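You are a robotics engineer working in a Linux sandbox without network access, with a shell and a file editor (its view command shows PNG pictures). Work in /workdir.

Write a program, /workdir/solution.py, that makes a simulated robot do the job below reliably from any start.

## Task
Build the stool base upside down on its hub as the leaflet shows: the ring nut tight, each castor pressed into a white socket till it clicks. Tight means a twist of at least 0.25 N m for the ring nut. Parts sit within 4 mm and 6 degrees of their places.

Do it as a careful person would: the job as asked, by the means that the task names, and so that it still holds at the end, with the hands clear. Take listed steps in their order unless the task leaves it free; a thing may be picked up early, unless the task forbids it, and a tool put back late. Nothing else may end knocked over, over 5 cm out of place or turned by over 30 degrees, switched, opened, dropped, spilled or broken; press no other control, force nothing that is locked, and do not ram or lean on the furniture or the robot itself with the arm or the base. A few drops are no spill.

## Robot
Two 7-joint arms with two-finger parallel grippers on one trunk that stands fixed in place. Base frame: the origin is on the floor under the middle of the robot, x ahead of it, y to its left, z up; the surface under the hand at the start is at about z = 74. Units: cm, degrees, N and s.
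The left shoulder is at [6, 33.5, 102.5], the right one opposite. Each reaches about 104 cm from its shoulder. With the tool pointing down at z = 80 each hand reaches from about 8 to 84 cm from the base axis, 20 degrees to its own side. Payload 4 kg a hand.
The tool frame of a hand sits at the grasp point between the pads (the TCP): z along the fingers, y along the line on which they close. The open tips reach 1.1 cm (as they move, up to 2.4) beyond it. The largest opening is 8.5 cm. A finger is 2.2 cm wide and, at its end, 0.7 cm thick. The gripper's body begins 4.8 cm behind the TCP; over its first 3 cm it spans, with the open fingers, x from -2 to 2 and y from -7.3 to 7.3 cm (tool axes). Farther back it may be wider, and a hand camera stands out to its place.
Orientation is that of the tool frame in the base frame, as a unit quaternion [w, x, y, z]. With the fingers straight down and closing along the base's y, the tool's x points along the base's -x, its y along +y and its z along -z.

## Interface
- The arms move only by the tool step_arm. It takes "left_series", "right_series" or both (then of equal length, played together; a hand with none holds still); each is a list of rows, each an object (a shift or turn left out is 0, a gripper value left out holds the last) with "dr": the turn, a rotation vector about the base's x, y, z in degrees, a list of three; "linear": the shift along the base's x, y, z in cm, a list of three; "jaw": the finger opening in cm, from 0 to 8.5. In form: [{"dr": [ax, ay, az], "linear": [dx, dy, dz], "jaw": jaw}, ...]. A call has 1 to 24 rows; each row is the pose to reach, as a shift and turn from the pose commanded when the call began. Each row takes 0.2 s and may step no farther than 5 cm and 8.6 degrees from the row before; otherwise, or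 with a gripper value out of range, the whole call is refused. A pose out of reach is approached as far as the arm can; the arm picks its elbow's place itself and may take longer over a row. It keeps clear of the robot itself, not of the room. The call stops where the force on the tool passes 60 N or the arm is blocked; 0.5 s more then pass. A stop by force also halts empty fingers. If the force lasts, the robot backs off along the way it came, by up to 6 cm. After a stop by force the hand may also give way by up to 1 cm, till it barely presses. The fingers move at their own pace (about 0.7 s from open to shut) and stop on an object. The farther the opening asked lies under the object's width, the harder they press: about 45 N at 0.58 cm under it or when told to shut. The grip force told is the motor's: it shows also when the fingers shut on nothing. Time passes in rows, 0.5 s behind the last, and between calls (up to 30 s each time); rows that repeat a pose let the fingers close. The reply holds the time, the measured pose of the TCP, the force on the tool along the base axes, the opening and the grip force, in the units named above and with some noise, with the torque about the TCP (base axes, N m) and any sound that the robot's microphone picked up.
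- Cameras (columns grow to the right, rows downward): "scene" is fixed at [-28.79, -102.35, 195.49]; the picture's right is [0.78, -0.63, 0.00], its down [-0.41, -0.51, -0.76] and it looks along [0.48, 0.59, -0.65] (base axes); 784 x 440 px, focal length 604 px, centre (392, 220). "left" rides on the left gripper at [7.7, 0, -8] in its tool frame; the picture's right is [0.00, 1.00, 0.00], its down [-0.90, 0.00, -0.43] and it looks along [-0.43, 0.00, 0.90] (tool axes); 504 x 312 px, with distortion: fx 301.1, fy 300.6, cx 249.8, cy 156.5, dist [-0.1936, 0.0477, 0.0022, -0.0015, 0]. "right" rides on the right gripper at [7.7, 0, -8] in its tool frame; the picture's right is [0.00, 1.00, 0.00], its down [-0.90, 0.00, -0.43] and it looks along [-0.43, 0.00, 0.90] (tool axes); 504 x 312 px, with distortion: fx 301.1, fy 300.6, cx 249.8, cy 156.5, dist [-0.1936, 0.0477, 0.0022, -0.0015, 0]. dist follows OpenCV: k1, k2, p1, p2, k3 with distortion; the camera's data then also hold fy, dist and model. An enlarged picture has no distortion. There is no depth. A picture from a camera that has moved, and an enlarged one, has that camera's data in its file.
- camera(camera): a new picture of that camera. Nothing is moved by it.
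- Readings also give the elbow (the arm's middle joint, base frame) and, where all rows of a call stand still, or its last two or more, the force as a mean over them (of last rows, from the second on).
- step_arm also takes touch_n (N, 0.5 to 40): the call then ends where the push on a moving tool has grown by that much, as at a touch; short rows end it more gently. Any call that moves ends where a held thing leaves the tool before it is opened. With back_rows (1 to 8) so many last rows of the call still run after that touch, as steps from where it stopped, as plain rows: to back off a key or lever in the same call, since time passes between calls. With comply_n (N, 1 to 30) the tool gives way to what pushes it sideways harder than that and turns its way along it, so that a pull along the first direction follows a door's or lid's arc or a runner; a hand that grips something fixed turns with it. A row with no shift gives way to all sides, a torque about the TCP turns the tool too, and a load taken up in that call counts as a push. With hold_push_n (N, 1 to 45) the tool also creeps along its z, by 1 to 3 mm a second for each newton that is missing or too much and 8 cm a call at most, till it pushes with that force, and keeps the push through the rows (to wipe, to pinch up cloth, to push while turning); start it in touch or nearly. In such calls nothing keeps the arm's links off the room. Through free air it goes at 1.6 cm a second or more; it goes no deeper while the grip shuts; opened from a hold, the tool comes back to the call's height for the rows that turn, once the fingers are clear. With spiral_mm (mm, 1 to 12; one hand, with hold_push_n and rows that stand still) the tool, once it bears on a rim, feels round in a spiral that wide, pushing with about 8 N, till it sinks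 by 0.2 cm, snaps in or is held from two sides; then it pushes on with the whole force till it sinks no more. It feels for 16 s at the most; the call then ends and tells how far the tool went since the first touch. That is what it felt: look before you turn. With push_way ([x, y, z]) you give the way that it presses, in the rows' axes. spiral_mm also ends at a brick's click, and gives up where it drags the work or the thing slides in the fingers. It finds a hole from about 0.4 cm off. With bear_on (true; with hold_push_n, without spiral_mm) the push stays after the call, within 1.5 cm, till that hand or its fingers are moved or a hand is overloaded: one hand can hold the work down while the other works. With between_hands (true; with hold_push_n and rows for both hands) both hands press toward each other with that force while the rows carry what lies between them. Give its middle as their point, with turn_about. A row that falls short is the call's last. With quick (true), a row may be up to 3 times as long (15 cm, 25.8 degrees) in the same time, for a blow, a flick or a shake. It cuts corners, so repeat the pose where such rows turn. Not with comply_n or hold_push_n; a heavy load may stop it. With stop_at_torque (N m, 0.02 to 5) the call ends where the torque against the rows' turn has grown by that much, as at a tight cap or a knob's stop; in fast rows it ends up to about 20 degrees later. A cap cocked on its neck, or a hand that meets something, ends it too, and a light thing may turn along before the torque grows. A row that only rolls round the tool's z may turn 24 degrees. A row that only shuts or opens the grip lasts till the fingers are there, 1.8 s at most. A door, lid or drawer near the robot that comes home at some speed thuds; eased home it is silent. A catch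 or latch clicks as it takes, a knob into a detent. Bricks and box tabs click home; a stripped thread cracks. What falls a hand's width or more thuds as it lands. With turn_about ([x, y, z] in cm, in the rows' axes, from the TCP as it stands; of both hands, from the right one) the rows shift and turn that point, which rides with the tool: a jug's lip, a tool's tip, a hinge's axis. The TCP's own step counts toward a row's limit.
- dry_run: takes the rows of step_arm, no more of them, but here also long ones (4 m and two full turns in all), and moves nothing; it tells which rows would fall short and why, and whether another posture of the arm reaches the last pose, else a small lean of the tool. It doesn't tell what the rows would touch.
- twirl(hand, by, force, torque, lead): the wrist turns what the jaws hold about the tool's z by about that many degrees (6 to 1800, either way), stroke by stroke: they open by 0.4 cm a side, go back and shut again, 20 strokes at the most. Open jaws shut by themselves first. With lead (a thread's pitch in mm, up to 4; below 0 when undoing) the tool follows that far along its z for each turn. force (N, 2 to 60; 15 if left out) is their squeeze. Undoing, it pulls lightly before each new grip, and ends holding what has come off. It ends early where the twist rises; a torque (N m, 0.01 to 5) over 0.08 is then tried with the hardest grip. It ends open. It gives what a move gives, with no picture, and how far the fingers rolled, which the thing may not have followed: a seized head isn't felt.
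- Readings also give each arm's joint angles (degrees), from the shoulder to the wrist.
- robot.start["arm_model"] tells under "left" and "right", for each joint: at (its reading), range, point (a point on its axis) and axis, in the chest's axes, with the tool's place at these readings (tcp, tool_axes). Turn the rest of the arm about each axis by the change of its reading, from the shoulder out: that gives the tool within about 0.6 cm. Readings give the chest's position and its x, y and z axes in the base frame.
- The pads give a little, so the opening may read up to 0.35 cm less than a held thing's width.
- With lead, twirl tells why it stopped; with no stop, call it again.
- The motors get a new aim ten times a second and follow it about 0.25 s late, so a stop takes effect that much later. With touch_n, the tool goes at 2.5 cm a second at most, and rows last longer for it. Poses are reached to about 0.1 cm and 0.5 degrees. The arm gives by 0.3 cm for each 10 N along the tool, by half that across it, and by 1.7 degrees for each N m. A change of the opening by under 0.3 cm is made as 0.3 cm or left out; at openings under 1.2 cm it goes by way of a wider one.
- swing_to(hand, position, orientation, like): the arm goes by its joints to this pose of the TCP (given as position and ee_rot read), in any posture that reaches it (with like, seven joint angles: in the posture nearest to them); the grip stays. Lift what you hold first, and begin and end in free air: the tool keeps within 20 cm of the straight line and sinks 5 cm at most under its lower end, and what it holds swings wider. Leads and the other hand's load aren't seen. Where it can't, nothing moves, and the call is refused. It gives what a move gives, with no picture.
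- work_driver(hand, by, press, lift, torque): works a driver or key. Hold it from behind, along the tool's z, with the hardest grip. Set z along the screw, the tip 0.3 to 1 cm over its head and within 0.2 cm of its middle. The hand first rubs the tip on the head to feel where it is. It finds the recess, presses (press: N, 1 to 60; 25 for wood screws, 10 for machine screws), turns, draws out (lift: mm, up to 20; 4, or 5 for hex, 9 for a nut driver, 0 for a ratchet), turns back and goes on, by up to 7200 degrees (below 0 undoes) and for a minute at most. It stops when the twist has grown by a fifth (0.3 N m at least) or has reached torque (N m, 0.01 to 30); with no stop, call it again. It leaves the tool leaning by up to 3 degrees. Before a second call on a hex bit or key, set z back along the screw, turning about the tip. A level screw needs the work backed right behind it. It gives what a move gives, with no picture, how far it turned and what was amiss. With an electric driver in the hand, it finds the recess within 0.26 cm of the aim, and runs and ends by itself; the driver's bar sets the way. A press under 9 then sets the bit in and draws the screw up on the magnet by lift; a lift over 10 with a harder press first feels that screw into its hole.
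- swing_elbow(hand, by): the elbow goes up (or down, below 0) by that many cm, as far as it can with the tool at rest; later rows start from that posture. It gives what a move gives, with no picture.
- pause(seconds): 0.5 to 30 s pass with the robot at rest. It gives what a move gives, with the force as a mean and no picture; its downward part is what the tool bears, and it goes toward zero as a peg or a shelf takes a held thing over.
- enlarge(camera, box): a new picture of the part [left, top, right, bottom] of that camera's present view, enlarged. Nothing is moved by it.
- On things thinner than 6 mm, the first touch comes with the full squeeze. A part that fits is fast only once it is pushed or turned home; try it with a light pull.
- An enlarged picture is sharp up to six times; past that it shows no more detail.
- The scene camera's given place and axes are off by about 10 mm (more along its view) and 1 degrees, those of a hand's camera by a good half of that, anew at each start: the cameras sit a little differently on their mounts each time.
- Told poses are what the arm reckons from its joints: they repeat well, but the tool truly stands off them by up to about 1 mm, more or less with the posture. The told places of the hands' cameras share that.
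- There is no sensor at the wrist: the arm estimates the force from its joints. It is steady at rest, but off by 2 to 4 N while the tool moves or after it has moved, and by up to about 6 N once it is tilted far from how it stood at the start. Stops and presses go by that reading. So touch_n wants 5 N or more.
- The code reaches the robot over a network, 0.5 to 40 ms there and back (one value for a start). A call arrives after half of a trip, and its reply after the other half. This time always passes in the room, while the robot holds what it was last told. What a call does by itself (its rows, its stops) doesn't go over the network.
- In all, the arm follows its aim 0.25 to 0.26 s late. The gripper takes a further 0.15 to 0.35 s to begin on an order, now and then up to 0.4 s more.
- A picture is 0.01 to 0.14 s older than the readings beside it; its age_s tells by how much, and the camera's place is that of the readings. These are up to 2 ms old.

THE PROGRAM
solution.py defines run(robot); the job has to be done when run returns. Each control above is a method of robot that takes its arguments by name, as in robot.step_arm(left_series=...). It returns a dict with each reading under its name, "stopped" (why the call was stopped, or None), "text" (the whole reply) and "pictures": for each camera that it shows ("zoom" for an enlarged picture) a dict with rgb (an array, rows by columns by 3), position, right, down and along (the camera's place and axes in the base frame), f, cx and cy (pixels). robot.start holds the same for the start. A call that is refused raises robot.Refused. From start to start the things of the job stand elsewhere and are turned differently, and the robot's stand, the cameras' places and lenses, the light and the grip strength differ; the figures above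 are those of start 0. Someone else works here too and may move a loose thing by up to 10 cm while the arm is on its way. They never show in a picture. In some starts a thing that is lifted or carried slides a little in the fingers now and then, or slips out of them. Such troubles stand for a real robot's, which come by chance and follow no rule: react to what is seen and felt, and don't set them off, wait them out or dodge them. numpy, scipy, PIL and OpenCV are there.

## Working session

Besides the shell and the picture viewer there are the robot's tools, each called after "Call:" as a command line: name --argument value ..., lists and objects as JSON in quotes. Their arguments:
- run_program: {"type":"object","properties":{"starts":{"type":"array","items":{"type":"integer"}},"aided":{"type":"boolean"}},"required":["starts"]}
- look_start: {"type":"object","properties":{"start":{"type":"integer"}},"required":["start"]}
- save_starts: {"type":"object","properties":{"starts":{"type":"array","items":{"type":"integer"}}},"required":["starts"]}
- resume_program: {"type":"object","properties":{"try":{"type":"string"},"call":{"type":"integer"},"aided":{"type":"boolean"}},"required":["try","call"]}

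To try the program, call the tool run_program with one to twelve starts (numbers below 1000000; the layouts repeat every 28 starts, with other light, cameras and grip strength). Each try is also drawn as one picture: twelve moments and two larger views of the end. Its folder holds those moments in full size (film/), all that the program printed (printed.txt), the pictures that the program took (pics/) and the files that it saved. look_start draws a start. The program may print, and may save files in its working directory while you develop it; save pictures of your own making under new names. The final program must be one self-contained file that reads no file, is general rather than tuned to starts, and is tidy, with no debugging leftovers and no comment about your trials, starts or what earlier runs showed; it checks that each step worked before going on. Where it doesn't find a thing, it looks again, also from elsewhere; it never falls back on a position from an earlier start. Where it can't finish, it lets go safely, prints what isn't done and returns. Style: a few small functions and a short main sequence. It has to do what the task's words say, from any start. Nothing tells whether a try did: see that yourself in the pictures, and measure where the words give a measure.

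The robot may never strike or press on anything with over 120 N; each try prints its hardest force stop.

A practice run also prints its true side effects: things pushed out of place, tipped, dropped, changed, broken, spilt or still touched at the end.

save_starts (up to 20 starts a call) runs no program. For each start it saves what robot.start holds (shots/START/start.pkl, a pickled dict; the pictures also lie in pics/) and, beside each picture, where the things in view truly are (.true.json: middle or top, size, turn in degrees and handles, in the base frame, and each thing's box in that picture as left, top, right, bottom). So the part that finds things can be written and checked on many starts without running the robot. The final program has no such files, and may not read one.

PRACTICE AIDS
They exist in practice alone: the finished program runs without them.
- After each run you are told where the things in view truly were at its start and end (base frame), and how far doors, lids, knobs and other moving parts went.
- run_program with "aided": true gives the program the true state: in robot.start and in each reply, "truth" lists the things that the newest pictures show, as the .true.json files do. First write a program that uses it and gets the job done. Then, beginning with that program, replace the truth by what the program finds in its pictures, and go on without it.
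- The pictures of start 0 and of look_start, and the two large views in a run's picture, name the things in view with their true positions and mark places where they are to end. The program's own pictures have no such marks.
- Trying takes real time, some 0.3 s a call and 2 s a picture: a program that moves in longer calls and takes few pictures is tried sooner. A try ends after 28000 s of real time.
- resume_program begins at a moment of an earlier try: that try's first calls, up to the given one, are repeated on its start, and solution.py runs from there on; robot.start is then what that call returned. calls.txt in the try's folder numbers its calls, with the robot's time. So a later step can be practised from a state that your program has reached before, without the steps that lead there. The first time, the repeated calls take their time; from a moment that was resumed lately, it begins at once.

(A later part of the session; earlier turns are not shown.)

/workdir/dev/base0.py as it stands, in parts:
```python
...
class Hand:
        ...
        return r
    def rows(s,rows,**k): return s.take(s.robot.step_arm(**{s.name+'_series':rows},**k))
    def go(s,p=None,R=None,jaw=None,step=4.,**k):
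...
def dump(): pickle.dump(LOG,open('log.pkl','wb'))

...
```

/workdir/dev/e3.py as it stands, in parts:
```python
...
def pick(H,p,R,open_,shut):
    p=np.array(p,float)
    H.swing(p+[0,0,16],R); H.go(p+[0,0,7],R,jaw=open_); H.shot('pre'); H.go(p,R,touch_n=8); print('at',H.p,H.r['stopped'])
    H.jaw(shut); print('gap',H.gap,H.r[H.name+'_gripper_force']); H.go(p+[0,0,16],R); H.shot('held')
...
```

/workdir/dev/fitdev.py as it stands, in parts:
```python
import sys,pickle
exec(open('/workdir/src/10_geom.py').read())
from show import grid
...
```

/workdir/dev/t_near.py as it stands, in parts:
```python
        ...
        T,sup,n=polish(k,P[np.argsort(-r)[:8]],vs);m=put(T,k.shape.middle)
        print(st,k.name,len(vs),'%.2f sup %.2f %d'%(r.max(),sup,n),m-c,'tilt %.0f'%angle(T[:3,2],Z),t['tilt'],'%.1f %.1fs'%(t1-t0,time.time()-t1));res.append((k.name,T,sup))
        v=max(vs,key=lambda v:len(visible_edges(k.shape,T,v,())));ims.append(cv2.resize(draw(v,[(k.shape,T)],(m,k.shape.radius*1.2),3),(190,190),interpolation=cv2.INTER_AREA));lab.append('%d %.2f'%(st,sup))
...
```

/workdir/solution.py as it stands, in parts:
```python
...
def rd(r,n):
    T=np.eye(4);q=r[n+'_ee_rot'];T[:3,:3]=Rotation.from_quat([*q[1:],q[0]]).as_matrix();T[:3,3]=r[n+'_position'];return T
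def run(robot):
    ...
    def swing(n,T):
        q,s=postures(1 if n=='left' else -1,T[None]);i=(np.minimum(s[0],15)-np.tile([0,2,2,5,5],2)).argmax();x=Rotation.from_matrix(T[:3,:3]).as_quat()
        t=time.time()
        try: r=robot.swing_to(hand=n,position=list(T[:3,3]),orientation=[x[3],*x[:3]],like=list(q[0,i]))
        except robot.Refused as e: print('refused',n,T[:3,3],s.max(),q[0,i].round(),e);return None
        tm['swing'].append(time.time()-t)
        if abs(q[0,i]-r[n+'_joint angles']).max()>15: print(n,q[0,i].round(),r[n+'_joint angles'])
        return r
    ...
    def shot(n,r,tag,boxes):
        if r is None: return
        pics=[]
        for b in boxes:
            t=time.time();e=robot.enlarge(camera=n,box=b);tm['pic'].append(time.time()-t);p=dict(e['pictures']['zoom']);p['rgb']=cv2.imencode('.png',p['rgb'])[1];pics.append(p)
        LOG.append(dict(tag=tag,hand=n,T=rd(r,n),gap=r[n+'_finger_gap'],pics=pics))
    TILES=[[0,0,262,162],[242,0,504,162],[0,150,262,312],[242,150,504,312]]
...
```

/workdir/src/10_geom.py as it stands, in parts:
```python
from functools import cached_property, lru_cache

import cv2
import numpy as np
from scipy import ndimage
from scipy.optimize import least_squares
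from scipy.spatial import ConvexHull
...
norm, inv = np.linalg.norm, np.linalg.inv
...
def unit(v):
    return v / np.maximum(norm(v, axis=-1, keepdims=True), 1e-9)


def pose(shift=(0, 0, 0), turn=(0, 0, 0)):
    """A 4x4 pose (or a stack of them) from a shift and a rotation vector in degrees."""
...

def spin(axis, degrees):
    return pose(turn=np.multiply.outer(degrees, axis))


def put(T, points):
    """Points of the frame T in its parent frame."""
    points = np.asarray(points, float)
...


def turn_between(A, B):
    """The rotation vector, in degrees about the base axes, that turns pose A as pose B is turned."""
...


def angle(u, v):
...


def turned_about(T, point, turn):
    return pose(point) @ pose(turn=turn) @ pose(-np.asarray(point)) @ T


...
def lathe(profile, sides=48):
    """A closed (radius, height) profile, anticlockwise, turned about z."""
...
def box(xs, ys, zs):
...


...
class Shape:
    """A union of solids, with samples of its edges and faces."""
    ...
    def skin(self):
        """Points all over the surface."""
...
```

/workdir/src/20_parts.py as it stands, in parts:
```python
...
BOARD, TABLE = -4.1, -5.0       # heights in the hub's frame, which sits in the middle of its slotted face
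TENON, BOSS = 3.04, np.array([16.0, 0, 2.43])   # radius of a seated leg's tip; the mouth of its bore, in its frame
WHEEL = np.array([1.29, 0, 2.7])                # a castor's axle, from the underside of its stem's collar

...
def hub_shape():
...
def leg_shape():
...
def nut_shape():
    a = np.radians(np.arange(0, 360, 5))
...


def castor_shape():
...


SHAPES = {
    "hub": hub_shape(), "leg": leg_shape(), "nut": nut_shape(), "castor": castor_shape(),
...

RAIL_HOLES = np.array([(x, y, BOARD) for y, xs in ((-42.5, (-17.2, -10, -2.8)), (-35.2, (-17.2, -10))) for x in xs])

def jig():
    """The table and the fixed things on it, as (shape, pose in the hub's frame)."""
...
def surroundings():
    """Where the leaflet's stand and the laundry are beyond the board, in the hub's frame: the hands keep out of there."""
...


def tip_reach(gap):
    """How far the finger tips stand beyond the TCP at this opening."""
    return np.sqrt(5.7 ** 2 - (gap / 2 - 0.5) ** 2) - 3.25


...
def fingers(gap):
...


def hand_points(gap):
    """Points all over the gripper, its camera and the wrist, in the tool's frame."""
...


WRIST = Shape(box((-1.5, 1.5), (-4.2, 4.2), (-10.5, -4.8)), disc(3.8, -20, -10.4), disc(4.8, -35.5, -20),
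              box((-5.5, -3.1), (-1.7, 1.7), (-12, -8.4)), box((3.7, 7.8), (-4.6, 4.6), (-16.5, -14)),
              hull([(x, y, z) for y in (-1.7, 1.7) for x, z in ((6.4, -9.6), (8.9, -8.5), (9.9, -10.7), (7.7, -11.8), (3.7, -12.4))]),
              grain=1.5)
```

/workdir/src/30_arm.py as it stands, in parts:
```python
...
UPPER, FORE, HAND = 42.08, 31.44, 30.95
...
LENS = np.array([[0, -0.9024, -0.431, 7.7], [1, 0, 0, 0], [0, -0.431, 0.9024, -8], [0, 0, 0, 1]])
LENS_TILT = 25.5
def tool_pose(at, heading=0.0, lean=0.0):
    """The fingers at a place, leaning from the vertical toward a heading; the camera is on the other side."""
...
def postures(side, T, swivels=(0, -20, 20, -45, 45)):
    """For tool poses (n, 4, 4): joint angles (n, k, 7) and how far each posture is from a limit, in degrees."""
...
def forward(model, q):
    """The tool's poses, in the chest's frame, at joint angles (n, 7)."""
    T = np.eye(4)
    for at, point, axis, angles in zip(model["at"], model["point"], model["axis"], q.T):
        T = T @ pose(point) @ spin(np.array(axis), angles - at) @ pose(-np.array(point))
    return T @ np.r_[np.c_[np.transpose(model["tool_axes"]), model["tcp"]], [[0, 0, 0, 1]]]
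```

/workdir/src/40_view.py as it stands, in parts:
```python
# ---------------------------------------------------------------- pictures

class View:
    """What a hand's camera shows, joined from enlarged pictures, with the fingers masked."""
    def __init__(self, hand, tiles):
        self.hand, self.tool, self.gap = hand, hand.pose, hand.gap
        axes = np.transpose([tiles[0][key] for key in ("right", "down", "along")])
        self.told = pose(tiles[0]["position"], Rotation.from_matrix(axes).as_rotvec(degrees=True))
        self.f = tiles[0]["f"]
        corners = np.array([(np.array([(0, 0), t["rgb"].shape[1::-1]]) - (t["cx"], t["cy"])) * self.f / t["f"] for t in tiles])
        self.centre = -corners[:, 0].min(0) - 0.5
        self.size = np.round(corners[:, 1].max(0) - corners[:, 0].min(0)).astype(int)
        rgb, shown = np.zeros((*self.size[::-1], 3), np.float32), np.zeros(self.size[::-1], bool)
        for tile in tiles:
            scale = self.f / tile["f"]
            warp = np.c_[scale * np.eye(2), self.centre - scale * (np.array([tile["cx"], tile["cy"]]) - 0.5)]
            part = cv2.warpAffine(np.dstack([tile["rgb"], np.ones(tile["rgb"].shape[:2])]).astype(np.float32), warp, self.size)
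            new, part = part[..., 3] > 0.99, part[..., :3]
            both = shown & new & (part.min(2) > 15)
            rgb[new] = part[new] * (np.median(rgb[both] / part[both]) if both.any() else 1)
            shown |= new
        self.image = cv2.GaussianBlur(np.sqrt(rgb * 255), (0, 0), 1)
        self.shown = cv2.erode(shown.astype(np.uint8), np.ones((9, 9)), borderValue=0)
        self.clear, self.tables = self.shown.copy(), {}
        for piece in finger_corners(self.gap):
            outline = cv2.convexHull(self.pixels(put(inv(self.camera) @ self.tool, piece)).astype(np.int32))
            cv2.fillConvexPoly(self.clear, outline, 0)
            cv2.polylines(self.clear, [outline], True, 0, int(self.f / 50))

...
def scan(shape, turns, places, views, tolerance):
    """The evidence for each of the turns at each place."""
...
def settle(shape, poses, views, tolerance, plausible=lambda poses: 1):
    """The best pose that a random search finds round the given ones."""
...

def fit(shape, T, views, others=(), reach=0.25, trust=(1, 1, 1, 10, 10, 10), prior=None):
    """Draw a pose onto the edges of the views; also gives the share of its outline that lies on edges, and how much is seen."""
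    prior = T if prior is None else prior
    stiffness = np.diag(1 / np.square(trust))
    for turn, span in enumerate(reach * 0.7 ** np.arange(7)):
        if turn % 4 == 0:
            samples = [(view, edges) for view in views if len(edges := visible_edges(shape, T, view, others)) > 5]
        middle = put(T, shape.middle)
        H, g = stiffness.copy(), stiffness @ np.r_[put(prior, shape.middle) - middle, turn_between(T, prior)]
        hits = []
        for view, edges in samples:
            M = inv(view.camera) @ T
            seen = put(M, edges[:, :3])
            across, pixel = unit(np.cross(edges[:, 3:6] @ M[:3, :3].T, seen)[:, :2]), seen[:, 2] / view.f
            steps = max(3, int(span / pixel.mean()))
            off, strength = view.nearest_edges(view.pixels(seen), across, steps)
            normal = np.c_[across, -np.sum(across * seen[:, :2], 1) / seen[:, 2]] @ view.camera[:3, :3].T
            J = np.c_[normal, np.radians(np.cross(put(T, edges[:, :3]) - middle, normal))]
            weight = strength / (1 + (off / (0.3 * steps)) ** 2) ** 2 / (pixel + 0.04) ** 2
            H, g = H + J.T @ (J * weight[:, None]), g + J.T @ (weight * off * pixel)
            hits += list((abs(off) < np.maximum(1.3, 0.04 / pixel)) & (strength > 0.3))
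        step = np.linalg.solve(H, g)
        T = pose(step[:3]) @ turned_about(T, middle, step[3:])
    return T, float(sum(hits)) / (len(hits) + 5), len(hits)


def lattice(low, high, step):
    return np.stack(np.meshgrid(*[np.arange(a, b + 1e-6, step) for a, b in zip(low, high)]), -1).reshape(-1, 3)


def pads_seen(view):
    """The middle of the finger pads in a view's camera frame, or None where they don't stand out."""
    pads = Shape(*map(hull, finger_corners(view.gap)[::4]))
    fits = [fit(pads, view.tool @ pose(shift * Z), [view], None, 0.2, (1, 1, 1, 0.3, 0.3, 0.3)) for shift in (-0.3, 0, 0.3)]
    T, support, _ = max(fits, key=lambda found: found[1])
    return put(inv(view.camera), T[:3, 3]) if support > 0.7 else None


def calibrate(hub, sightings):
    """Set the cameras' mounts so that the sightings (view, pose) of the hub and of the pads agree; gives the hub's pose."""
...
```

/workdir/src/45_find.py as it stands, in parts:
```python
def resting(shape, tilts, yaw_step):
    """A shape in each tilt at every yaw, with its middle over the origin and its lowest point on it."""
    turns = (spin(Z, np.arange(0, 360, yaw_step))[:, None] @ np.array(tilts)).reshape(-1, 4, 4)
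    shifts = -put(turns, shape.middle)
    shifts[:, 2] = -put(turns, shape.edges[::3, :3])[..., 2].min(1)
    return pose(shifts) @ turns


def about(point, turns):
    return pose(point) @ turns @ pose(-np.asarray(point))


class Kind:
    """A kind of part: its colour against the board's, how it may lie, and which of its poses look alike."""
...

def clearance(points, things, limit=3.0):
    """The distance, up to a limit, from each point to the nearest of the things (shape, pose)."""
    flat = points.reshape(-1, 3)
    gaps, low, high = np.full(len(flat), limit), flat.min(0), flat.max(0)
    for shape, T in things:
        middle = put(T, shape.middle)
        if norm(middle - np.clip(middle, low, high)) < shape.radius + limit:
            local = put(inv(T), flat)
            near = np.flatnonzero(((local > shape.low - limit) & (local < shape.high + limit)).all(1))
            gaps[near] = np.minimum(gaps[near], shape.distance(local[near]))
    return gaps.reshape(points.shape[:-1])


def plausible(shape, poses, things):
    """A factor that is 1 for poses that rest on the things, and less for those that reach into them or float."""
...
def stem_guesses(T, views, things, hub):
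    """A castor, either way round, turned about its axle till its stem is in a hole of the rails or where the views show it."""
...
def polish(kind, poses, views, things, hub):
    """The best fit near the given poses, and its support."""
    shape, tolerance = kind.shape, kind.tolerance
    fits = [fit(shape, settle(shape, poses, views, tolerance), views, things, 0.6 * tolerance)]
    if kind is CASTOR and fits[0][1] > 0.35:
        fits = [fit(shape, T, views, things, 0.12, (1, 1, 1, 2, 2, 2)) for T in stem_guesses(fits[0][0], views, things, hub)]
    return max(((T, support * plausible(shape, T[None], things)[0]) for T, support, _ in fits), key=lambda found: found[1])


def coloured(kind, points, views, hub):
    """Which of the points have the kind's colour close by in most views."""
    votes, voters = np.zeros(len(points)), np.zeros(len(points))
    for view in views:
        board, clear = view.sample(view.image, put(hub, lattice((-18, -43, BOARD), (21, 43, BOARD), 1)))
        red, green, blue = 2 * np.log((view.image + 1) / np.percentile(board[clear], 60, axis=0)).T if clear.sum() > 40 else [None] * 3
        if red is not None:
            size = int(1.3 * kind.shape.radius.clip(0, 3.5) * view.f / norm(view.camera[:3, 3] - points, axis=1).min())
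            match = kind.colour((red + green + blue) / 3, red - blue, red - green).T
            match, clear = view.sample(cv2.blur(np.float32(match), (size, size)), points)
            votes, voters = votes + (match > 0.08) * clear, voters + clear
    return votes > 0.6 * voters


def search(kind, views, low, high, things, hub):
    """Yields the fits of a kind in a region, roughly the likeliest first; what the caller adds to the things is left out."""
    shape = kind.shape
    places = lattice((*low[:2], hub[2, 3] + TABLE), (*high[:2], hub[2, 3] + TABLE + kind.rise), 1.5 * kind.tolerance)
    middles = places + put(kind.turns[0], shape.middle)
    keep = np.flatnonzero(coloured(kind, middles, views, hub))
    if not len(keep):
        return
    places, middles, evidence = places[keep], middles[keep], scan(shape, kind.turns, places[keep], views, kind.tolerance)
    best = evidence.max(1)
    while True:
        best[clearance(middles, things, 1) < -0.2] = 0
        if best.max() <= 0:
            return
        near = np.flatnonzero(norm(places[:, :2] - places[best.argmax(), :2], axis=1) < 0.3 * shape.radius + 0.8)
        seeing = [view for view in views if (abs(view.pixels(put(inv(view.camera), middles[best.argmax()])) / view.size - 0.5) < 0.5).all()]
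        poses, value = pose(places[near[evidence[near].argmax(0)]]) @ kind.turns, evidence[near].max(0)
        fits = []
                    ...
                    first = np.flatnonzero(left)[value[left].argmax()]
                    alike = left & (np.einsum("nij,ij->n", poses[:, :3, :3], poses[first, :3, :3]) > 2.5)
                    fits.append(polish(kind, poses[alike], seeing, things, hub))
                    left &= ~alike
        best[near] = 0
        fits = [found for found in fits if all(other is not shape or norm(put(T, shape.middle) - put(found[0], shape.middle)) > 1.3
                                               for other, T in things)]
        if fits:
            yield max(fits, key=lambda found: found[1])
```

```bash
cd /workdir; python3 - <<'E'
p='src/40_view.py';s=open(p).read()
s=s.replace('''def fit(shape, T, views, others=(), reach=0.25, trust=(1, 1, 1, 10, 10, 10), prior=None):
    """Draw a pose onto the edges of the views; also gives the share of its outline that lies on edges, and how much is seen."""
    prior = T if prior is None else prior
    stiffness = np.diag(1 / np.square(trust))
''','''def fit(shape, T, views, others=(), reach=0.25, trust=(1, 1, 1, 10, 10, 10), axes=np.eye(4)):
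    """Draw a pose onto the edges of the views; also gives the share of its outline that lies on edges.

    The trust tells how far off it may be, in cm and degrees, along and about the given axes."""
    prior, axes = T, np.kron(np.eye(2), axes[:3, :3])
    stiffness = axes @ np.diag(1 / np.square(trust)) @ axes.T
''').replace("return T, float(sum(hits)) / (len(hits) + 5), len(hits)","return T, float(sum(hits)) / (len(hits) + 5)")
s=s.replace("T, support, _ = max(fits, key=lambda found: found[1])","T, support = best(fits)")
s=s.replace('''def lattice(''','''def best(fits):
    return max(fits, key=lambda found: found[1])


def lattice(''')
s=s.replace('''self.told = pose(tiles[0]["position"], Rotation.from_matrix(axes).as_rotvec(degrees=True))''','''self.told = frame(tiles[0]["position"], [tiles[0][key] for key in ("right", "down", "along")])''').replace('''        axes = np.transpose([tiles[0][key] for key in ("right", "down", "along")])\n''','')
open(p,'w').write(s)
p='src/10_geom.py';s=open(p).read()
s=s.replace('''def spin(''','''def frame(origin, axes):
    return pose(origin, Rotation.from_matrix(np.transpose(axes)).as_rotvec(degrees=True))


def spin(''')
s=s.replace('''def turned_about(''','''def raised(T, by):
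    return pose(np.multiply.outer(by, Z)) @ T


def turned_about(''')
open(p,'w').write(s)
p='src/30_arm.py';s=open(p).read()
s=s.replace('''T @ np.r_[np.c_[np.transpose(model["tool_axes"]), model["tcp"]], [[0, 0, 0, 1]]]''','''T @ frame(model["tcp"], model["tool_axes"])''')
open(p,'w').write(s)
p='src/45_find.py';s=open(p).read()
s=s.replace("return max(((T, support * plausible(shape, T[None], things)[0]) for T, support, _ in fits), key=lambda found: found[1])","return best((T, support * plausible(shape, T[None], things)[0]) for T, support in fits)")
s=s.replace("yield max(fits, key=lambda found: found[1])","yield best(fits)")
a=s.index("def search(");t=s[a:].replace("best = evidence","peaks = evidence").replace("best[","peaks[").replace("best.","peaks.");s=s[:a]+t
a=s.index("def resting(");b=s.index("def clearance(")
s='''def about(point, turns):
    return pose(point) @ turns @ pose(-np.asarray(point))


'''+s[b:]+'''

def hub_near(view, low, high, yaws):
    """The best fit of the hub in a region."""
    places, turns = lattice(low, high, 0.6), spin(Z, yaws)
    evidence, fits = scan(HUB, turns, places, [view], 0.45), []
    while len(fits) < 4 and evidence.max() > 0:
        order = np.argsort(-evidence.max(1))[:8]
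        poses = pose(places[order]) @ turns[evidence[order].argmax(1)]
        fits.append(fit(HUB, settle(HUB, poses, [view], 0.35), [view]))
        evidence[norm(places - places[order[0]], axis=1) < 4] = 0
    return best(fits + [(None, 0)])


'''
open(p,'w').write(s)
p='src/20_parts.py';s=open(p).read()
a=s.index("SHAPES = {");b=s.index("RAIL_HOLES =")
s=s[:a]+'''def plate_shape():
    return Shape(lathe([(2.33, 0), (5, 0), (5, 0.25), (2.83, 0.25), (2.83, 1.12), (2.33, 1.12)], 64), grain=0.6)


def socket_shape():
    return Shape(lathe([(0.54, -1.99), (0.69, -1.99), (0.8, -1.82), (0.8, 0), (1.15, 0), (1.15, 0.41), (0.54, 0.41)]), grain=0.3)


HUB = hub_shape()
'''+s[b:]
open(p,'w').write(s)
E
cat > src/35_kinds.py <<'E'
# ---------------------------------------------------------------- the kinds of parts

def resting(shape, tilts, yaw_step):
    """A shape in each tilt at every yaw, with its middle over the origin and its lowest point on it."""
    turns = (spin(Z, np.arange(0, 360, yaw_step))[:, None] @ np.array(tilts)).reshape(-1, 4, 4)
    shifts = -put(turns, shape.middle)
    shifts[:, 2] = -put(turns, shape.edges[::3, :3])[..., 2].min(1)
    return pose(shifts) @ turns


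Grip = namedtuple("Grip", "pose width cost")        # the tool's pose is in the part's frame


def grips(at, width, bite, headings, leans, cost=0.0, per_lean=0.0):
    """Grips across a point of a part, with the finger tips a bite beyond it."""
    return [Grip(tool_pose(at, heading, lean) @ pose((bite - tip_reach(width)) * Z), width, cost + per_lean * abs(lean))
            for heading in headings for lean in leans]


class Kind:
    """A kind of part: its colour against the board's, how it may lie or be put down, and how it may be gripped."""

    def __init__(self, name, count, shape, tolerance, colour, rests, stands, grips, rise=1.6):
        self.name, self.count, self.shape, self.tolerance = name, count, shape, tolerance
        self.colour, self.rise, self.grips = colour, rise, grips
        rests = [resting(shape, *rest) for rest in rests]
        self.turns, self.rests = np.vstack(rests), np.repeat(range(len(rests)), [len(rest) for rest in rests])
        self.stands = resting(shape, stands, 30)


def dark(light, warmth, redness):
    return (light < -0.4) & (warmth < -0.15) & (redness > -0.45)


def white(light, warmth, redness):
    return (light > -0.05) & (warmth < -0.17)


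def bright(light, warmth, redness):
    return light > -0.5


def red(light, warmth, redness):
    return redness > 0.45


ROUND, LEANS = range(0, 360, 20), range(-45, 46, 15)
LEG = Kind("leg", 5, leg_shape(), 0.5, dark,
           rests=[(spin(Y, [0, 9, 16]), 9), (spin(X, [90, -90]), 9), ([spin(X, 180) @ spin(Y, 8)], 9)],
           stands=spin(Y, [11]),
           grips=[grip for x, z, width, cost in ((3.8, -0.9, 3.0, 0), (6.3, -0.5, 2.9, 0.5), (9.5, 0.1, 2.65, 2))
                  for heading in (0, 180) for grip in grips((x, 0, z), width, 1.3, [heading], LEANS, cost + heading / 360, 0.02)])
PLATE = Kind("plate", 1, plate_shape(), 0.35, bright,
             rests=[(spin(X, [0]), 360), (spin(X, [15]), 60), (spin(X, [170]), 60)],
             stands=spin(X, [0]),
             grips=grips((0, 0, 0.75), 5.66, 0.35, ROUND, [0]) + grips((0, 0, 0.9), 5.66, 0.25, ROUND, [-15, 15], 2))
NUT = Kind("ring nut", 1, nut_shape(), 0.3, red,
           rests=[(spin(Z, [0, 15, 30, 45]), 360), (spin(X, [20, 45, 90]), 30)],
           stands=spin(X, [0]),
           grips=grips((0, 0, 0.15), 5.75, 0.55, range(0, 360, 60), [-25, -12, 0, 12, 25], 0, 0.1))
SOCKET = Kind("socket", 5, socket_shape(), 0.17, white,
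              rests=[(spin(X, [0]), 360), (spin(X, [180]), 360), (spin(X, [79]), 20)],
              stands=spin(X, [0]),
              grips=grips((0, 0, 0.2), 2.3, 0.55, ROUND, LEANS, 0, 0.02))
CASTOR = Kind("castor", 5, castor_shape(), 0.3, dark, rise=2.8,
              rests=[(spin(Y, [-95, 0, 180]), 20), (spin(X, [90, 60, 30, -30]) @ spin(Y, -95), 30)],
              stands=spin(Y, [-95]),
              grips=grips(WHEEL, 4.3, 1.3, [0, 180], range(-180, 180, 10))
              + grips(WHEEL, 4.0, 1.6, [90, 270], range(-120, 121, 15), 3))
KINDS = (PLATE, NUT, LEG, CASTOR, SOCKET)


E
cat > src/50_hand.py <<'E'
# ---------------------------------------------------------------- hands

class Trouble(Exception):
    """A step didn't work out."""


TRAVEL_HEIGHT, HOVER = 99.0, 6.5


class Hand:
    def __init__(self, robot, name):
        self.robot, self.name, self.side = robot, name, 1 if name == "left" else -1
        self.mount, self.held, self.post = pose(), None, None
        self.read(robot.start)

    def read(self, reply):
        w, *turn = reply[self.name + "_ee_rot"]
        self.pose = pose(reply[self.name + "_position"], Rotation.from_quat([*turn, w]).as_rotvec(degrees=True))
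        self.gap, self.joints = reply[self.name + "_finger_gap"], np.array(reply[self.name + "_joint angles"])
        self.force = np.array(reply[self.name + "_force"])
        return reply

    def call(self, control, **arguments):
        try:
            return self.read(getattr(self.robot, control)(**arguments))
        except self.robot.Refused as why:
            raise Trouble(f"{control} was refused: {why}") from None

    def step(self, rows, **options):
        return self.call("step_arm", **{self.name + "_series": rows}, **options)

    def jaw(self, opening):
        self.step([{"jaw": float(min(opening, 8.5))}])

    def move(self, T, pace=3.5, **options):
        """Go straight to a pose, at so many cm a row; tells why the move was stopped, if it was."""
        for _ in range(6):
            shift, turn = T[:3, 3] - self.pose[:3, 3], turn_between(self.pose, T)
            count = int(max(norm(shift) / pace, norm(turn) / 7)) + 1
            rows = [{"linear": (shift * k / count).tolist(), "dr": (turn * k / count).tolist()} for k in range(1, min(count, 24) + 1)]
            stopped = self.step(rows, **options)["stopped"]
            if stopped or count <= 24:
                return stopped

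    def reach(self, T, within=0.5, **options):
        """Go straight to a pose and make sure of being there."""
        for tries in range(4):
            off = norm(T[:3, 3] - self.pose[:3, 3]) + norm(turn_between(self.pose, T)) / 8
            if off < within or (tries == 3 and off < 0.5):
                return
            if stopped := self.move(T, **options):
                raise Trouble(f"the {self.name} hand was stopped: {stopped}")
        raise Trouble(f"the {self.name} hand fell short")

    def above(self, T):
        """Poses over the given ones at the height for swings, drawn in as far as the arm needs."""
        T = raised(T, np.maximum(TRAVEL_HEIGHT - T[..., 2, 3], 0))
        wrist = put(T, -HAND * Z) - (6, 33 * self.side, 102.5)
        spare = np.sqrt(np.maximum((UPPER + FORE - 3) ** 2 - wrist[..., 2:] ** 2, 0)) - norm(wrist[..., :2], axis=-1, keepdims=True)
        return pose(unit(wrist * (1, 1, 0)) * np.clip(spare, -15, 0)) @ T

    def posture(self, T, sink=0.0):
        """For poses that the tool comes down to, and sinks under: the joint angles above them, and the slack on the way."""
        (q, slack), *lower = (postures(self.side, P) for P in (self.above(T), T, raised(T, -sink)))
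        for lower_q, lower_slack in lower:
            slack = np.where(abs(lower_q - q).max(-1) < 70, np.minimum(slack, lower_slack), -99)
        chosen = np.arange(len(T)), (np.minimum(slack, 15) - np.tile([0, 2, 2, 5, 5], 2)).argmax(1)
        return q[chosen], slack[chosen]

    def effort(self, T):
        """How awkward it is to work at these poses; infinite where it can't be done."""
        slack, lean = self.posture(raised(T, HOVER), HOVER)[1], angle(T[:, :3, 2], -Z)
        return np.where((slack > 5) & (lean < 62), np.maximum(20 - slack, 0) / 6 + (lean / 45) ** 3, np.inf)

    def points(self):
        """Points all over the hand and what it holds, in the tool's frame."""
        load = [put(self.held.in_hand, self.held.shape.skin)] if self.held else []
        return np.vstack([hand_points(self.gap), *load])

    def swing(self, T, joints):
        x, y, z, w = Rotation.from_matrix(T[:3, :3]).as_quat()
        reply = self.call("swing_to", hand=self.name, position=T[:3, 3].tolist(), orientation=[w, x, y, z], like=joints.tolist())
        if reply["stopped"]:
            raise Trouble(f"the {self.name} arm's swing was stopped: {reply['stopped']}")

    def travel(self, T, things, sink=0.0):
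        """Rise, swing over, by way of a place near the trunk if the things are in the way, and come down to a pose."""
        self.reach(self.above(self.pose), 1.5)
        joints, start = self.posture(T[None], sink)[0][0], self.robot.start
        chest = frame(start["chest position"], start["chest axes"])
        path = chest @ forward(start["arm_model"][self.name], np.linspace(self.joints, joints, 16))
        if clearance(put(path, self.points()), things).min() < 2.5:
            for turn in (self.pose, T):
                home = pose(np.array([48, 30 * self.side, 110]) - turn[:3, 3]) @ turn
                self.swing(home, self.posture(home[None])[0][0])
        self.swing(self.above(T), joints)
        self.reach(T)

    def viewpoint(self, point, distance, heading, slant, things):
        """A pose from which the camera sees a point, as nearly as may be toward a heading and at a slant from the vertical."""
        aside, steeper = (a.ravel() for a in np.meshgrid(np.arange(-180, 180, 10), np.arange(-20, 21, 5)))
        T = tool_pose((0, 0, 0), heading + aside, slant + steeper - LENS_TILT)
        T = pose(point - put(T @ LENS, distance * Z)) @ T
        cost = 0.3 * abs(aside) + abs(steeper) + np.where(self.posture(T)[1] > 6, 0, np.inf)
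        for i in np.argsort(cost)[:np.isfinite(cost).sum()]:
            if clearance(put(T[i], self.points()), things).min() > 2.5:
                return T[i]
        raise Trouble(f"the {self.name} camera can't get a view")

    def look(self, point=None, radius=0.0):
        """The camera's whole view, or the ball round a point, as sharp as it can be had."""
        lens = self.robot.start["pictures"][self.name]
        size = np.array(lens["rgb"].shape[1::-1], float)
        centre = half = size / 2
        self.call("pause", seconds=0.5)
        if point is not None:
            seen = put(inv(self.pose @ LENS @ self.mount), point)
            ray = np.clip(seen[:2] / max(seen[2], 1), -1, 1)
            pixel = ray * lens["f"] * (1 + np.polyval([lens["dist"][1], lens["dist"][0], 0], ray @ ray)) + (lens["cx"], lens["cy"])
            half = half * np.clip(radius * lens["f"] / norm(seen) / half[1], 1 / 6, 1)
            centre = np.clip(pixel, half, size - half)
        spans = [(-1, 0.05), (-0.05, 1)] if half[0] > size[0] / 8 else [(-1, 1)]
        boxes = [np.round(centre + half * np.transpose([across, down])).ravel().tolist() for down in spans for across in spans]
        return View(self, [self.call("enlarge", camera=self.name, box=box)["pictures"]["zoom"] for box in boxes])


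E
cat > src/60_bench.py <<'E'
# ---------------------------------------------------------------- the bench and what lies on it

class Part:
    def __init__(self, kind, T):
        self.kind, self.shape, self.pose = kind, kind.shape, T
        self.in_hand, self.fitted, self.doubt = None, False, 0.0

    @property
    def middle(self):
        return put(self.pose, self.shape.middle)


Plan = namedtuple("Plan", "cost hand part grip goal")


class Bench:
    def __init__(self, robot):
        self.hands = [Hand(robot, "left"), Hand(robot, "right")]
        self.parts, self.fixed, self.bounds, self.hub = [], [], [], None

    def other(self, hand):
        return self.hands[hand is self.hands[0]]

    def loose(self, *kinds):
        return [part for part in self.parts if part.kind in (kinds or KINDS) and not part.fitted and part.in_hand is None]

    def fitted(self, kind):
        return [part for part in self.parts if part.kind is kind and part.fitted]

    def things(self, *but):
        """All that stands or lies on the bench, as (shape, pose)."""
        return self.fixed + [(part.shape, part.pose) for part in self.parts if part not in but and part.in_hand is None]

    def obstacles(self, hand, *but):
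        post = self.other(hand).post
        return self.things(*but) + self.bounds + ([] if post is None else [(ELBOW_ROOM, post)])

    def go(self, hand, T, sink=0.0):
        """Send the other hand to its post, and this one to a pose."""
        other = self.other(hand)
        if norm(other.pose - other.post) > 1:
            other.travel(other.post, self.things() + self.bounds)
            other.jaw(8.5)
        hand.travel(T, self.obstacles(hand), sink)

    def view(self, hand, point, distance, heading, slant):
        self.go(hand, hand.viewpoint(point, distance, heading, slant, self.obstacles(hand)))
        if hand.gap < 8 and not hand.held:
            hand.jaw(8.5)
        return hand.look()

    # ------------------------------------------------------------ looking

    def find_hub(self):
        for hand in self.hands:
            hand.post = tool_pose((38, 48 * hand.side, 112), 0, 10)
        for hand, x, y in ((0, 64, 3), (1, 64, -8), (0, 62, 20), (1, 62, -22)):
            view = self.view(self.hands[hand], np.array([x, y, SURFACE]), 44, 180, 5)
            T, support = hub_near(view, (45, -35, SURFACE - TABLE - 0.9), (90, 35, SURFACE - TABLE + 1), np.arange(-36, 36, 8))
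            if support > 0.55:
                return self.set_hub(pose(T[:3, 3], turn_between(pose(), T) * Z))
        raise Trouble("the hub wasn't found")

    def set_hub(self, hub):
        self.hub = hub
        self.fixed = [(shape, hub @ T) for shape, T in JIG] + [(HUB, hub)]
        self.bounds = [(shape, hub @ T) for shape, T in SURROUNDINGS]

    def survey(self):
        """Find the hub, calibrate the cameras on it, and find the parts."""
        self.find_hub()
        at, sightings, views = self.hub[:3, 3], [], []
        for hand in self.hands:
            for heading, slant in ((-200, 8), (-100, 22), (-25, 42)):
                view = self.view(hand, at, 28, heading * hand.side, slant)
                T, support = hub_near(view, at - 1.8, at + 1.9, turn_between(pose(), self.hub)[2:])
                sightings += [(view, T)] * (support > 0.55)
            for x, y, heading, slant in ((-5, 32, -25, 30), (-2, 36, 70, 30), (-1, 42, 180, 5), (-1, 17, 180, 5)):
                views.append(self.view(hand, at + (x, y * hand.side, -3), 42, heading * hand.side, slant))
        self.set_hub(calibrate(self.hub, sightings))
        for hand in self.hands:
            hand.post = hand.viewpoint(at + 2 * Z, 57, -72 * hand.side, 56, self.bounds)
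        for kind in KINDS:
            self.spot(kind, views, at + (-25, -62, 0), at + (24, 55, 0))

    def spot(self, kind, views, low, high):
        """Add the missing parts of a kind that the views show in a region."""
        def missing():
            return kind.count - sum(part.kind is kind for part in self.parts)
        things = self.things()
        for T, support in islice(search(kind, views, low, high, things, self.hub), 2 * missing() + 6 if missing() else 0):
            if support > 0.48:
                self.parts.append(Part(kind, T))
                things.append((kind.shape, T))
            if not missing():
                return

    def look_for(self, kind, near):
        """Look afresh, round a place first and then farther and farther from it, till a further part of a kind is found."""
        spots = put(self.hub, lattice((-12, -48, BOARD), (12, 48, BOARD), 24))
        count = len(self.loose(kind))
        for spot in [near * (1, 1, 0) + spots[0] * Z, *spots[np.argsort(norm(spots - near, axis=1))]]:
            hand = self.hands[int(spot[1] < self.hub[1, 3] / 2)]
            views = [self.view(hand, spot, 38, heading * hand.side, slant) for heading, slant in ((-30, 30), (60, 30), (180, 5))]
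            for part in self.loose():
                if norm(part.middle - spot) < 15 and not self.inspect(part, views):
                    self.parts.remove(part)
            for each in KINDS:
                self.spot(each, views, spot - 19, spot + 19)
            if len(self.loose(kind)) > count:
                return
        raise Trouble(f"no {kind.name} was found")

    def inspect(self, part, views):
        """Bring a loose part's pose up to date; tells whether the views show it there."""
        things = self.things(part)
        fits = [fit(part.shape, part.pose, views, things, 0.4, (0.3, 0.3, 0.15, 4, 4, 4))]
        if part.kind is CASTOR:
            fits += [fit(part.shape, T, views, things, 0.12, (0.2, 0.2, 0.1, 2, 2, 2))
                     for T in stem_guesses(fits[0][0], views, things, self.hub)]
        T, support = best(fits)
        if support > 0.42:
            part.pose = T
        return support > 0.42

    # ------------------------------------------------------------ planning

    def room(self, hand, part, T, grip):
        """How much room the hand has round a grip at this pose and on its way down to it."""
        poses = np.array([T, raised(T, HOVER), (raised(T, HOVER) + hand.above(T)) / 2, hand.above(T)])
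        points = np.vstack([put(T, hand_points(grip.width)), *put(poses, hand_points(grip.width + PLAY))])
        return clearance(points, self.obstacles(hand, part), 1.5).min()

    def plan(self, part, goals, start=None):
        """The easiest way to bring a part from where it lies, or from another start, to one of the goals."""
        start, options, plans = part.pose if start is None else start, [], []
        held = np.array([grip.pose for grip in part.kind.grips])
        for hand in self.hands:
            efforts = hand.effort(start @ held) + 4 * abs((start @ held)[:, 2, 1])
            picks = [(efforts[i] + grip.cost + crowding(self.room(hand, part, start @ grip.pose, grip)), grip)
                     for i, grip in enumerate(part.kind.grips) if efforts[i] < np.inf]
            for cost, grip in sorted(picks, key=lambda pick: pick[0])[:40000 // len(goals) // 5]:
                costs = cost + hand.effort(goals @ grip.pose) if cost < np.inf else []
                options += [Plan(cost, hand, part, grip, goal) for cost, goal in zip(costs, goals) if cost < np.inf]
        for option in sorted(options, key=lambda option: option.cost)[:400]:
            if plans and option.cost > min(plan.cost for plan in plans):
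                break
            cost = option.cost + crowding(self.room(option.hand, part, option.goal @ option.grip.pose, option.grip))
            plans += [option._replace(cost=cost)] * bool(cost < np.inf)
        return min(plans, key=lambda plan: plan.cost, default=None)

    def in_the_way(self, points, margin, *but):
        return [part for part in self.loose() if part not in but and clearance(points, [(part.shape, part.pose)]).min() < margin]

    def free_places(self, part):
        """Poses in which a part can be put down clear of all else and of the stool, the handiest first."""
        shape, places = part.shape, []
        taken = self.things(part)[1:] + self.bounds + [(LEG.shape, seat) for seat in self.hub @ SEATS]
        spots = put(self.hub, lattice((-16, -40, BOARD), (14, 41, BOARD), 3))
        for spot in spots[np.argsort(norm(spots - put(self.hub, (-14, 0, 0)), axis=1))]:
            poses = pose(spot) @ part.kind.stands
            points = put(poses, shape.skin[::3])
            inside = (abs(put(inv(self.hub), points)[..., :2] - (1.3, 0)) < (20, 44)).all((1, 2))
            if (free := inside & (clearance(points, taken).min(1) > 2.9)).any():
                places.append(poses[free])
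        return places

    # ------------------------------------------------------------ handling

    def grab(self, plan):
        """Pick a part up as planned, unless a close look shows that it lies otherwise."""
        _, hand, part, grip, _ = plan
        expected = part.pose
        self.go(hand, raised(part.pose @ grip.pose, HOVER), HOVER)
        hand.jaw(8.5)
        if not self.inspect(part, [hand.look(part.middle, part.shape.radius + 1)]):
            self.parts.remove(part)
            self.look_for(part.kind, part.middle)
            return False
        T = part.pose @ grip.pose
        if norm(turn_between(expected, part.pose)) > 12 or self.room(hand, part, T, grip) < 0.1:
            return False
        hand.jaw(grip.width + PLAY)
        hand.reach(raised(T, 3.5), 0.15)
        hand.reach(T, 0.2, pace=0.5, touch_n=12)
        hand.jaw(0)
        if abs(hand.gap - grip.width) > 0.45:
            hand.jaw(grip.width + PLAY)
            raise Trouble(f"the {part.kind.name} wasn't caught")
        hand.held, part.in_hand = part, inv(grip.pose)
        hand.reach(raised(T, HOVER), pace=1)
        return True

    def let_go(self, hand):
        part, hand.held = hand.held, None
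        part.pose, part.in_hand = hand.pose @ part.in_hand, None
        hand.jaw(hand.gap + PLAY)

    def set_aside(self, part, goals=None):
        """Move a part to a free place, from which it can be brought to one of the goals if there are any."""
        chosen = None
        for poses in self.free_places(part)[:25]:
            plan = self.plan(part, poses)
            if plan and (goals is None or self.plan(part, goals, plan.goal)):
                chosen = plan
                break
            chosen = chosen or plan
        if chosen and self.grab(chosen):
            hand, T = chosen.hand, chosen.goal @ chosen.grip.pose
            self.go(hand, raised(T, 3), 3)
            hand.move(raised(T, -0.1), 0.3, touch_n=8)
            self.let_go(hand)
            hand.reach(raised(hand.pose, HOVER))
        return chosen

    def fetch(self, kind, goals):
        """Take up a part of a kind in a grip that suits one of the goals, moving things as needed."""
        for _ in range(8):
            if not self.loose(kind):
                self.look_for(kind, self.hub[:3, 3])
            parts, plans = self.loose(kind), []
            covers = {part: self.in_the_way(put(raised(part.pose, np.arange(1, 5)), part.shape.skin), 0, part) for part in parts}
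            for part in parts:
                free = [goal for goal in goals if not self.in_the_way(put(goal, kind.shape.skin), 1, part)]
                if free and not covers[part] and (plan := self.plan(part, np.array(free))):
                    plans.append(plan)
            if plans and self.grab(plan := min(plans, key=lambda plan: plan.cost)):
                return plan
            blockers = self.in_the_way(put(goals, kind.shape.skin), 1) + sum(covers.values(), [])
            neighbours = sorted(self.loose(), key=lambda other: norm(other.middle - parts[0].middle))[:4]
            if not plans and not any(self.set_aside(part, goals if part in parts else None) for part in blockers + parts + neighbours):
                break
        raise Trouble(f"no {kind.name} could be picked up")

    def line_up(self, hand, goal, target, height, free_yaw=True):
        """Bring the held part to a height over its goal, going by how both cameras show it beside the target."""
        part, (shape, place) = hand.held, target
        things = [thing for thing in self.things() if thing[1] is not place]
        self.go(hand, raised(goal @ inv(part.in_hand), height), height)
        for _ in range(4):
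            T = hand.pose @ part.in_hand
            focus = (T[:3, 3] + goal[:3, 3]) / 2
            views = [hand.look(focus, 5), self.other(hand).look(focus, 5)]
            screens = [(fingers(round(hand.gap, 1)), hand.pose), (WRIST, hand.pose)]
            for view in views:
                seen, support = fit(shape, place, [view], things + screens + [(part.shape, T)], 0.4, (0.2, 0.2, 0.1, 0.1, 0.1, 0.1))
                view.told = pose(put(place, shape.middle) - put(seen, shape.middle)) @ view.told
            T, support = fit(part.shape, T, views, self.things() + screens, 0.4, (0.3, 0.15, 0.3, 1, 5, 1), hand.pose)
            part.in_hand = inv(hand.pose) @ T
            if free_yaw:
                goal = goal @ spin(Z, turn_between(pose(), inv(goal) @ T)[2])
            off = norm((T - goal)[:2, 3]) + norm(turn_between(T, goal)) / 10
            hand.reach(raised(goal @ inv(part.in_hand), height), 0.05)
            if off < 0.15:
                break
        return goal


def crowding(room):
    """The cost of working with so little room."""
    return 0.6 / room - 0.4 if room > 0.15 else np.inf


E
python3 - <<'E'
p='/workdir/src/20_parts.py';s=open(p).read()
s=s.replace('''WHEEL = np.array([1.29''','''SURFACE = 74.0                  # about how high the table is
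PLAY = 1.3                      # how much wider than a part the fingers open
WHEEL = np.array([1.29''')
s=s.replace('''HUB = hub_shape()
''','''HUB, SEATS = hub_shape(), spin(Z, 72 * np.arange(5)) @ pose(TENON * X)
''').replace('''def tip_reach''','''JIG, SURROUNDINGS = jig(), surroundings()


def tip_reach''').rstrip()+'''
ELBOW_ROOM = Shape(box((-10, 15), (-13, 13), (-45, 7)))     # what one hand leaves free round the other


'''
open(p,'w').write(s)
p='/workdir/src/10_geom.py';s=open(p).read()
s=s.replace("from functools import cached_property, lru_cache\n","from collections import namedtuple\nfrom functools import cached_property, lru_cache\nfrom itertools import islice\n").replace("from scipy import ndimage\n","")
open(p,'w').write(s)
p='/workdir/src/45_find.py';s=open(p).read()
s=s.replace("red, green, blue = 2","r, g, b = 2").replace("if red is not None","if r is not None").replace("(red + green + blue) / 3, red - blue, red - green","(r + g + b) / 3, r - b, r - g")
open(p,'w').write(s)
E
cat > src/70_job.py <<'E'
# ---------------------------------------------------------------- the job

def lower(hand, goal, touch=10):
    """Lower the held part toward its goal till it bears on something; tells how far over the goal it is then."""
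    part = hand.held
    hand.move(raised(goal @ inv(part.in_hand), -0.25), 0.25, touch_n=touch)
    return (hand.pose @ part.in_hand - goal)[2, 3]


def fit_leg(bench):
    seats = [seat for seat in bench.hub @ SEATS if all(norm(leg.pose - seat) > 2 for leg in bench.fitted(LEG))]
    _, hand, leg, _, seat = bench.fetch(LEG, np.array(seats))
    bench.line_up(hand, seat, (HUB, bench.hub), 4.3, False)
    left = lower(hand, seat)
    bench.let_go(hand)
    hand.reach(raised(hand.pose, HOVER))
    leg.pose, leg.fitted = seat, True


def clear_seats(bench):
    while blockers := bench.in_the_way(put(bench.hub @ SEATS, LEG.shape.skin), 2, *bench.loose(LEG)):
        if not any(bench.set_aside(part) for part in blockers):
            return


def run(robot):
    bench = Bench(robot)
    bench.survey()
    clear_seats(bench)
    for _ in range(5):
        fit_leg(bench)
E
cat > dev/dbg.py <<'E'


# ======== development aids (not part of the final program)
import time as _time, sys as _sys, traceback as _tb, pickle as _pk
np.set_printoptions(precision=2, suppress=True, linewidth=200)
_D = dict(n=0, t=0.0, t0=_time.time(), pic=0)
def _say(*a): print('[%d %.0fs %.0f]' % (_D['n'], _D['t'], _time.time() - _D['t0']), *a, flush=True)
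def _nm(shape): return next((k.name for k in KINDS if k.shape is shape), 'hub' if shape is HUB else 'other')
def _ps(T): return '%s r%s' % (T[:3, 3], turn_between(pose(), T).round(1))
_LOG = open('log.txt', 'w')
def _log(*a): print('[%d %.0fs %.0f]' % (_D['n'], _D['t'], _time.time() - _D['t0']), *a, file=_LOG, flush=True)
_call = Hand.call
def _dcall(self, control, **k):
    try: r = _call(self, control, **k)
    except Trouble as e: _log('REFUSED', e); _D['n'] += 1; raise
    _D['n'] += 1; _D['t'] = r.get('time_s', _D['t'])
    if control not in ('enlarge', 'pause'):
        o = {a: b for a, b in k.items() if not a.endswith('series') and a not in ('position', 'orientation', 'like', 'hand')}
        rows = k.get(self.name + '_series', [])
        extra = [l for l in r['text'].split('\n') if l.strip() and not l.startswith(('left_', 'right_', 'chest', 'time_s'))]
        _log(self.name[0], control[:5], len(rows), {a: np.round(b, 2).tolist() for a, b in rows[-1].items()} if rows else '', o or '', '->', self.pose[:3, 3], 'g', self.gap, 'F', self.force, 'q', self.joints.round(), r['stopped'] or '', ' '.join(extra)[:400])
    return r
Hand.call = _dcall
_vinit = View.__init__
def _dvinit(self, hand, tiles):
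    _vinit(self, hand, tiles); self.n = _D['n']
    _pk.dump(dict(hand=hand.name, pose=hand.pose, gap=hand.gap, mount=hand.mount, tiles=[{**t, 'rgb': cv2.imencode('.jpg', t['rgb'], [1, 96])[1]} for t in tiles]), open('view%04d.pkl' % self.n, 'wb'))
View.__init__ = _dvinit
_FITS = open('fits.pkl', 'wb')
_fit = fit
def fit(shape, T, views, others=(), *a, **k):
    R, s = _fit(shape, T, views, others, *a, **k)
    who = _sys._getframe(1).f_code.co_name
    if who not in ('polish', 'pads_seen', '<listcomp>', '<genexpr>'):
        _log('  fit', who, _nm(shape), [v.n for v in views], 'sup %.2f' % s, 'moved', put(R, shape.middle) - put(T, shape.middle), turn_between(T, R).round(1))
        _pk.dump(dict(n=_D['n'], who=who, name=_nm(shape), T0=T, T=R, sup=s, views=[(v.n, v.camera) for v in views], args=(a, k),
                      others=[(_nm(o), P) for o, P in others or ()]), _FITS); _FITS.flush()
    return R, s
def _wrap(cls, name, after):
    f = getattr(cls, name) if cls else globals()[name]
    def g(*a, **k):
        t = _time.time(); r = f(*a, **k); after(r, _time.time() - t, *a, **k); return r
    setattr(cls, name, g) if cls else globals().__setitem__(name, g)
def _state(b): 
    _pk.dump(dict(hub=b.hub, mounts=[h.mount for h in b.hands], posts=[h.post for h in b.hands], held=[b.parts.index(h.held) if h.held else None for h in b.hands],
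                  parts=[{**{a: v for a, v in vars(p).items() if a not in ('kind', 'shape')}, 'kind': p.kind.name} for p in b.parts]), open('state%04d.pkl' % _D['n'], 'wb'))
_wrap(Bench, 'survey', lambda r, t, b: (_say('survey', _ps(b.hub), [len(b.loose(k)) for k in KINDS]), _state(b)))
_wrap(Bench, 'spot', lambda r, t, b, kind, *a: _log('spot', kind.name, '%.0fs' % t, [(p.middle, int(angle(p.pose[:3, 2], Z))) for p in b.loose(kind)]))
_wrap(Bench, 'plan', lambda r, t, b, part, goals, *a: _log('plan', part.kind.name, part.middle, len(goals), '%.1fs' % t, r and ('%.1f' % r.cost, r.hand.name, r.goal[:3, 3], 'lean %.0f %.0f' % tuple(angle((P @ r.grip.pose)[:3, 2], -Z) for P in (part.pose, r.goal)))))
_wrap(Bench, 'set_aside', lambda r, t, b, part, *a: _say('aside', part.kind.name, r and r.goal[:3, 3]))
_wrap(Bench, 'look_for', lambda r, t, b, kind, near: _say('look_for', kind.name, near))
_wrap(Bench, 'line_up', lambda r, t, b, hand, *a: (_log('lined up', hand.held.kind.name, _ps(r)), _state(b)))
_wrap(Bench, 'let_go', lambda r, t, b, hand: _state(b))
_wrap(None, 'lower', lambda r, t, hand, *a, **k: _say('lower', hand.held.kind.name, hand.name[0], '%.2f' % r, hand.force))
_run = run
def run(robot):
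    try: _run(robot)
    except BaseException: print(_tb.format_exc()[-1200:])
    _say('end')
E
cat > build.sh <<'E'
cd /workdir; cat src/*.py "$@" > solution.py; python3 -c "
import time;t=time.time();exec(open('solution.py').read().split('# ======== dev')[0]);print('ok %.1fs'%(time.time()-t))"
E
bash build.sh dev/dbg.py
```

```text
ok 0.7s
```

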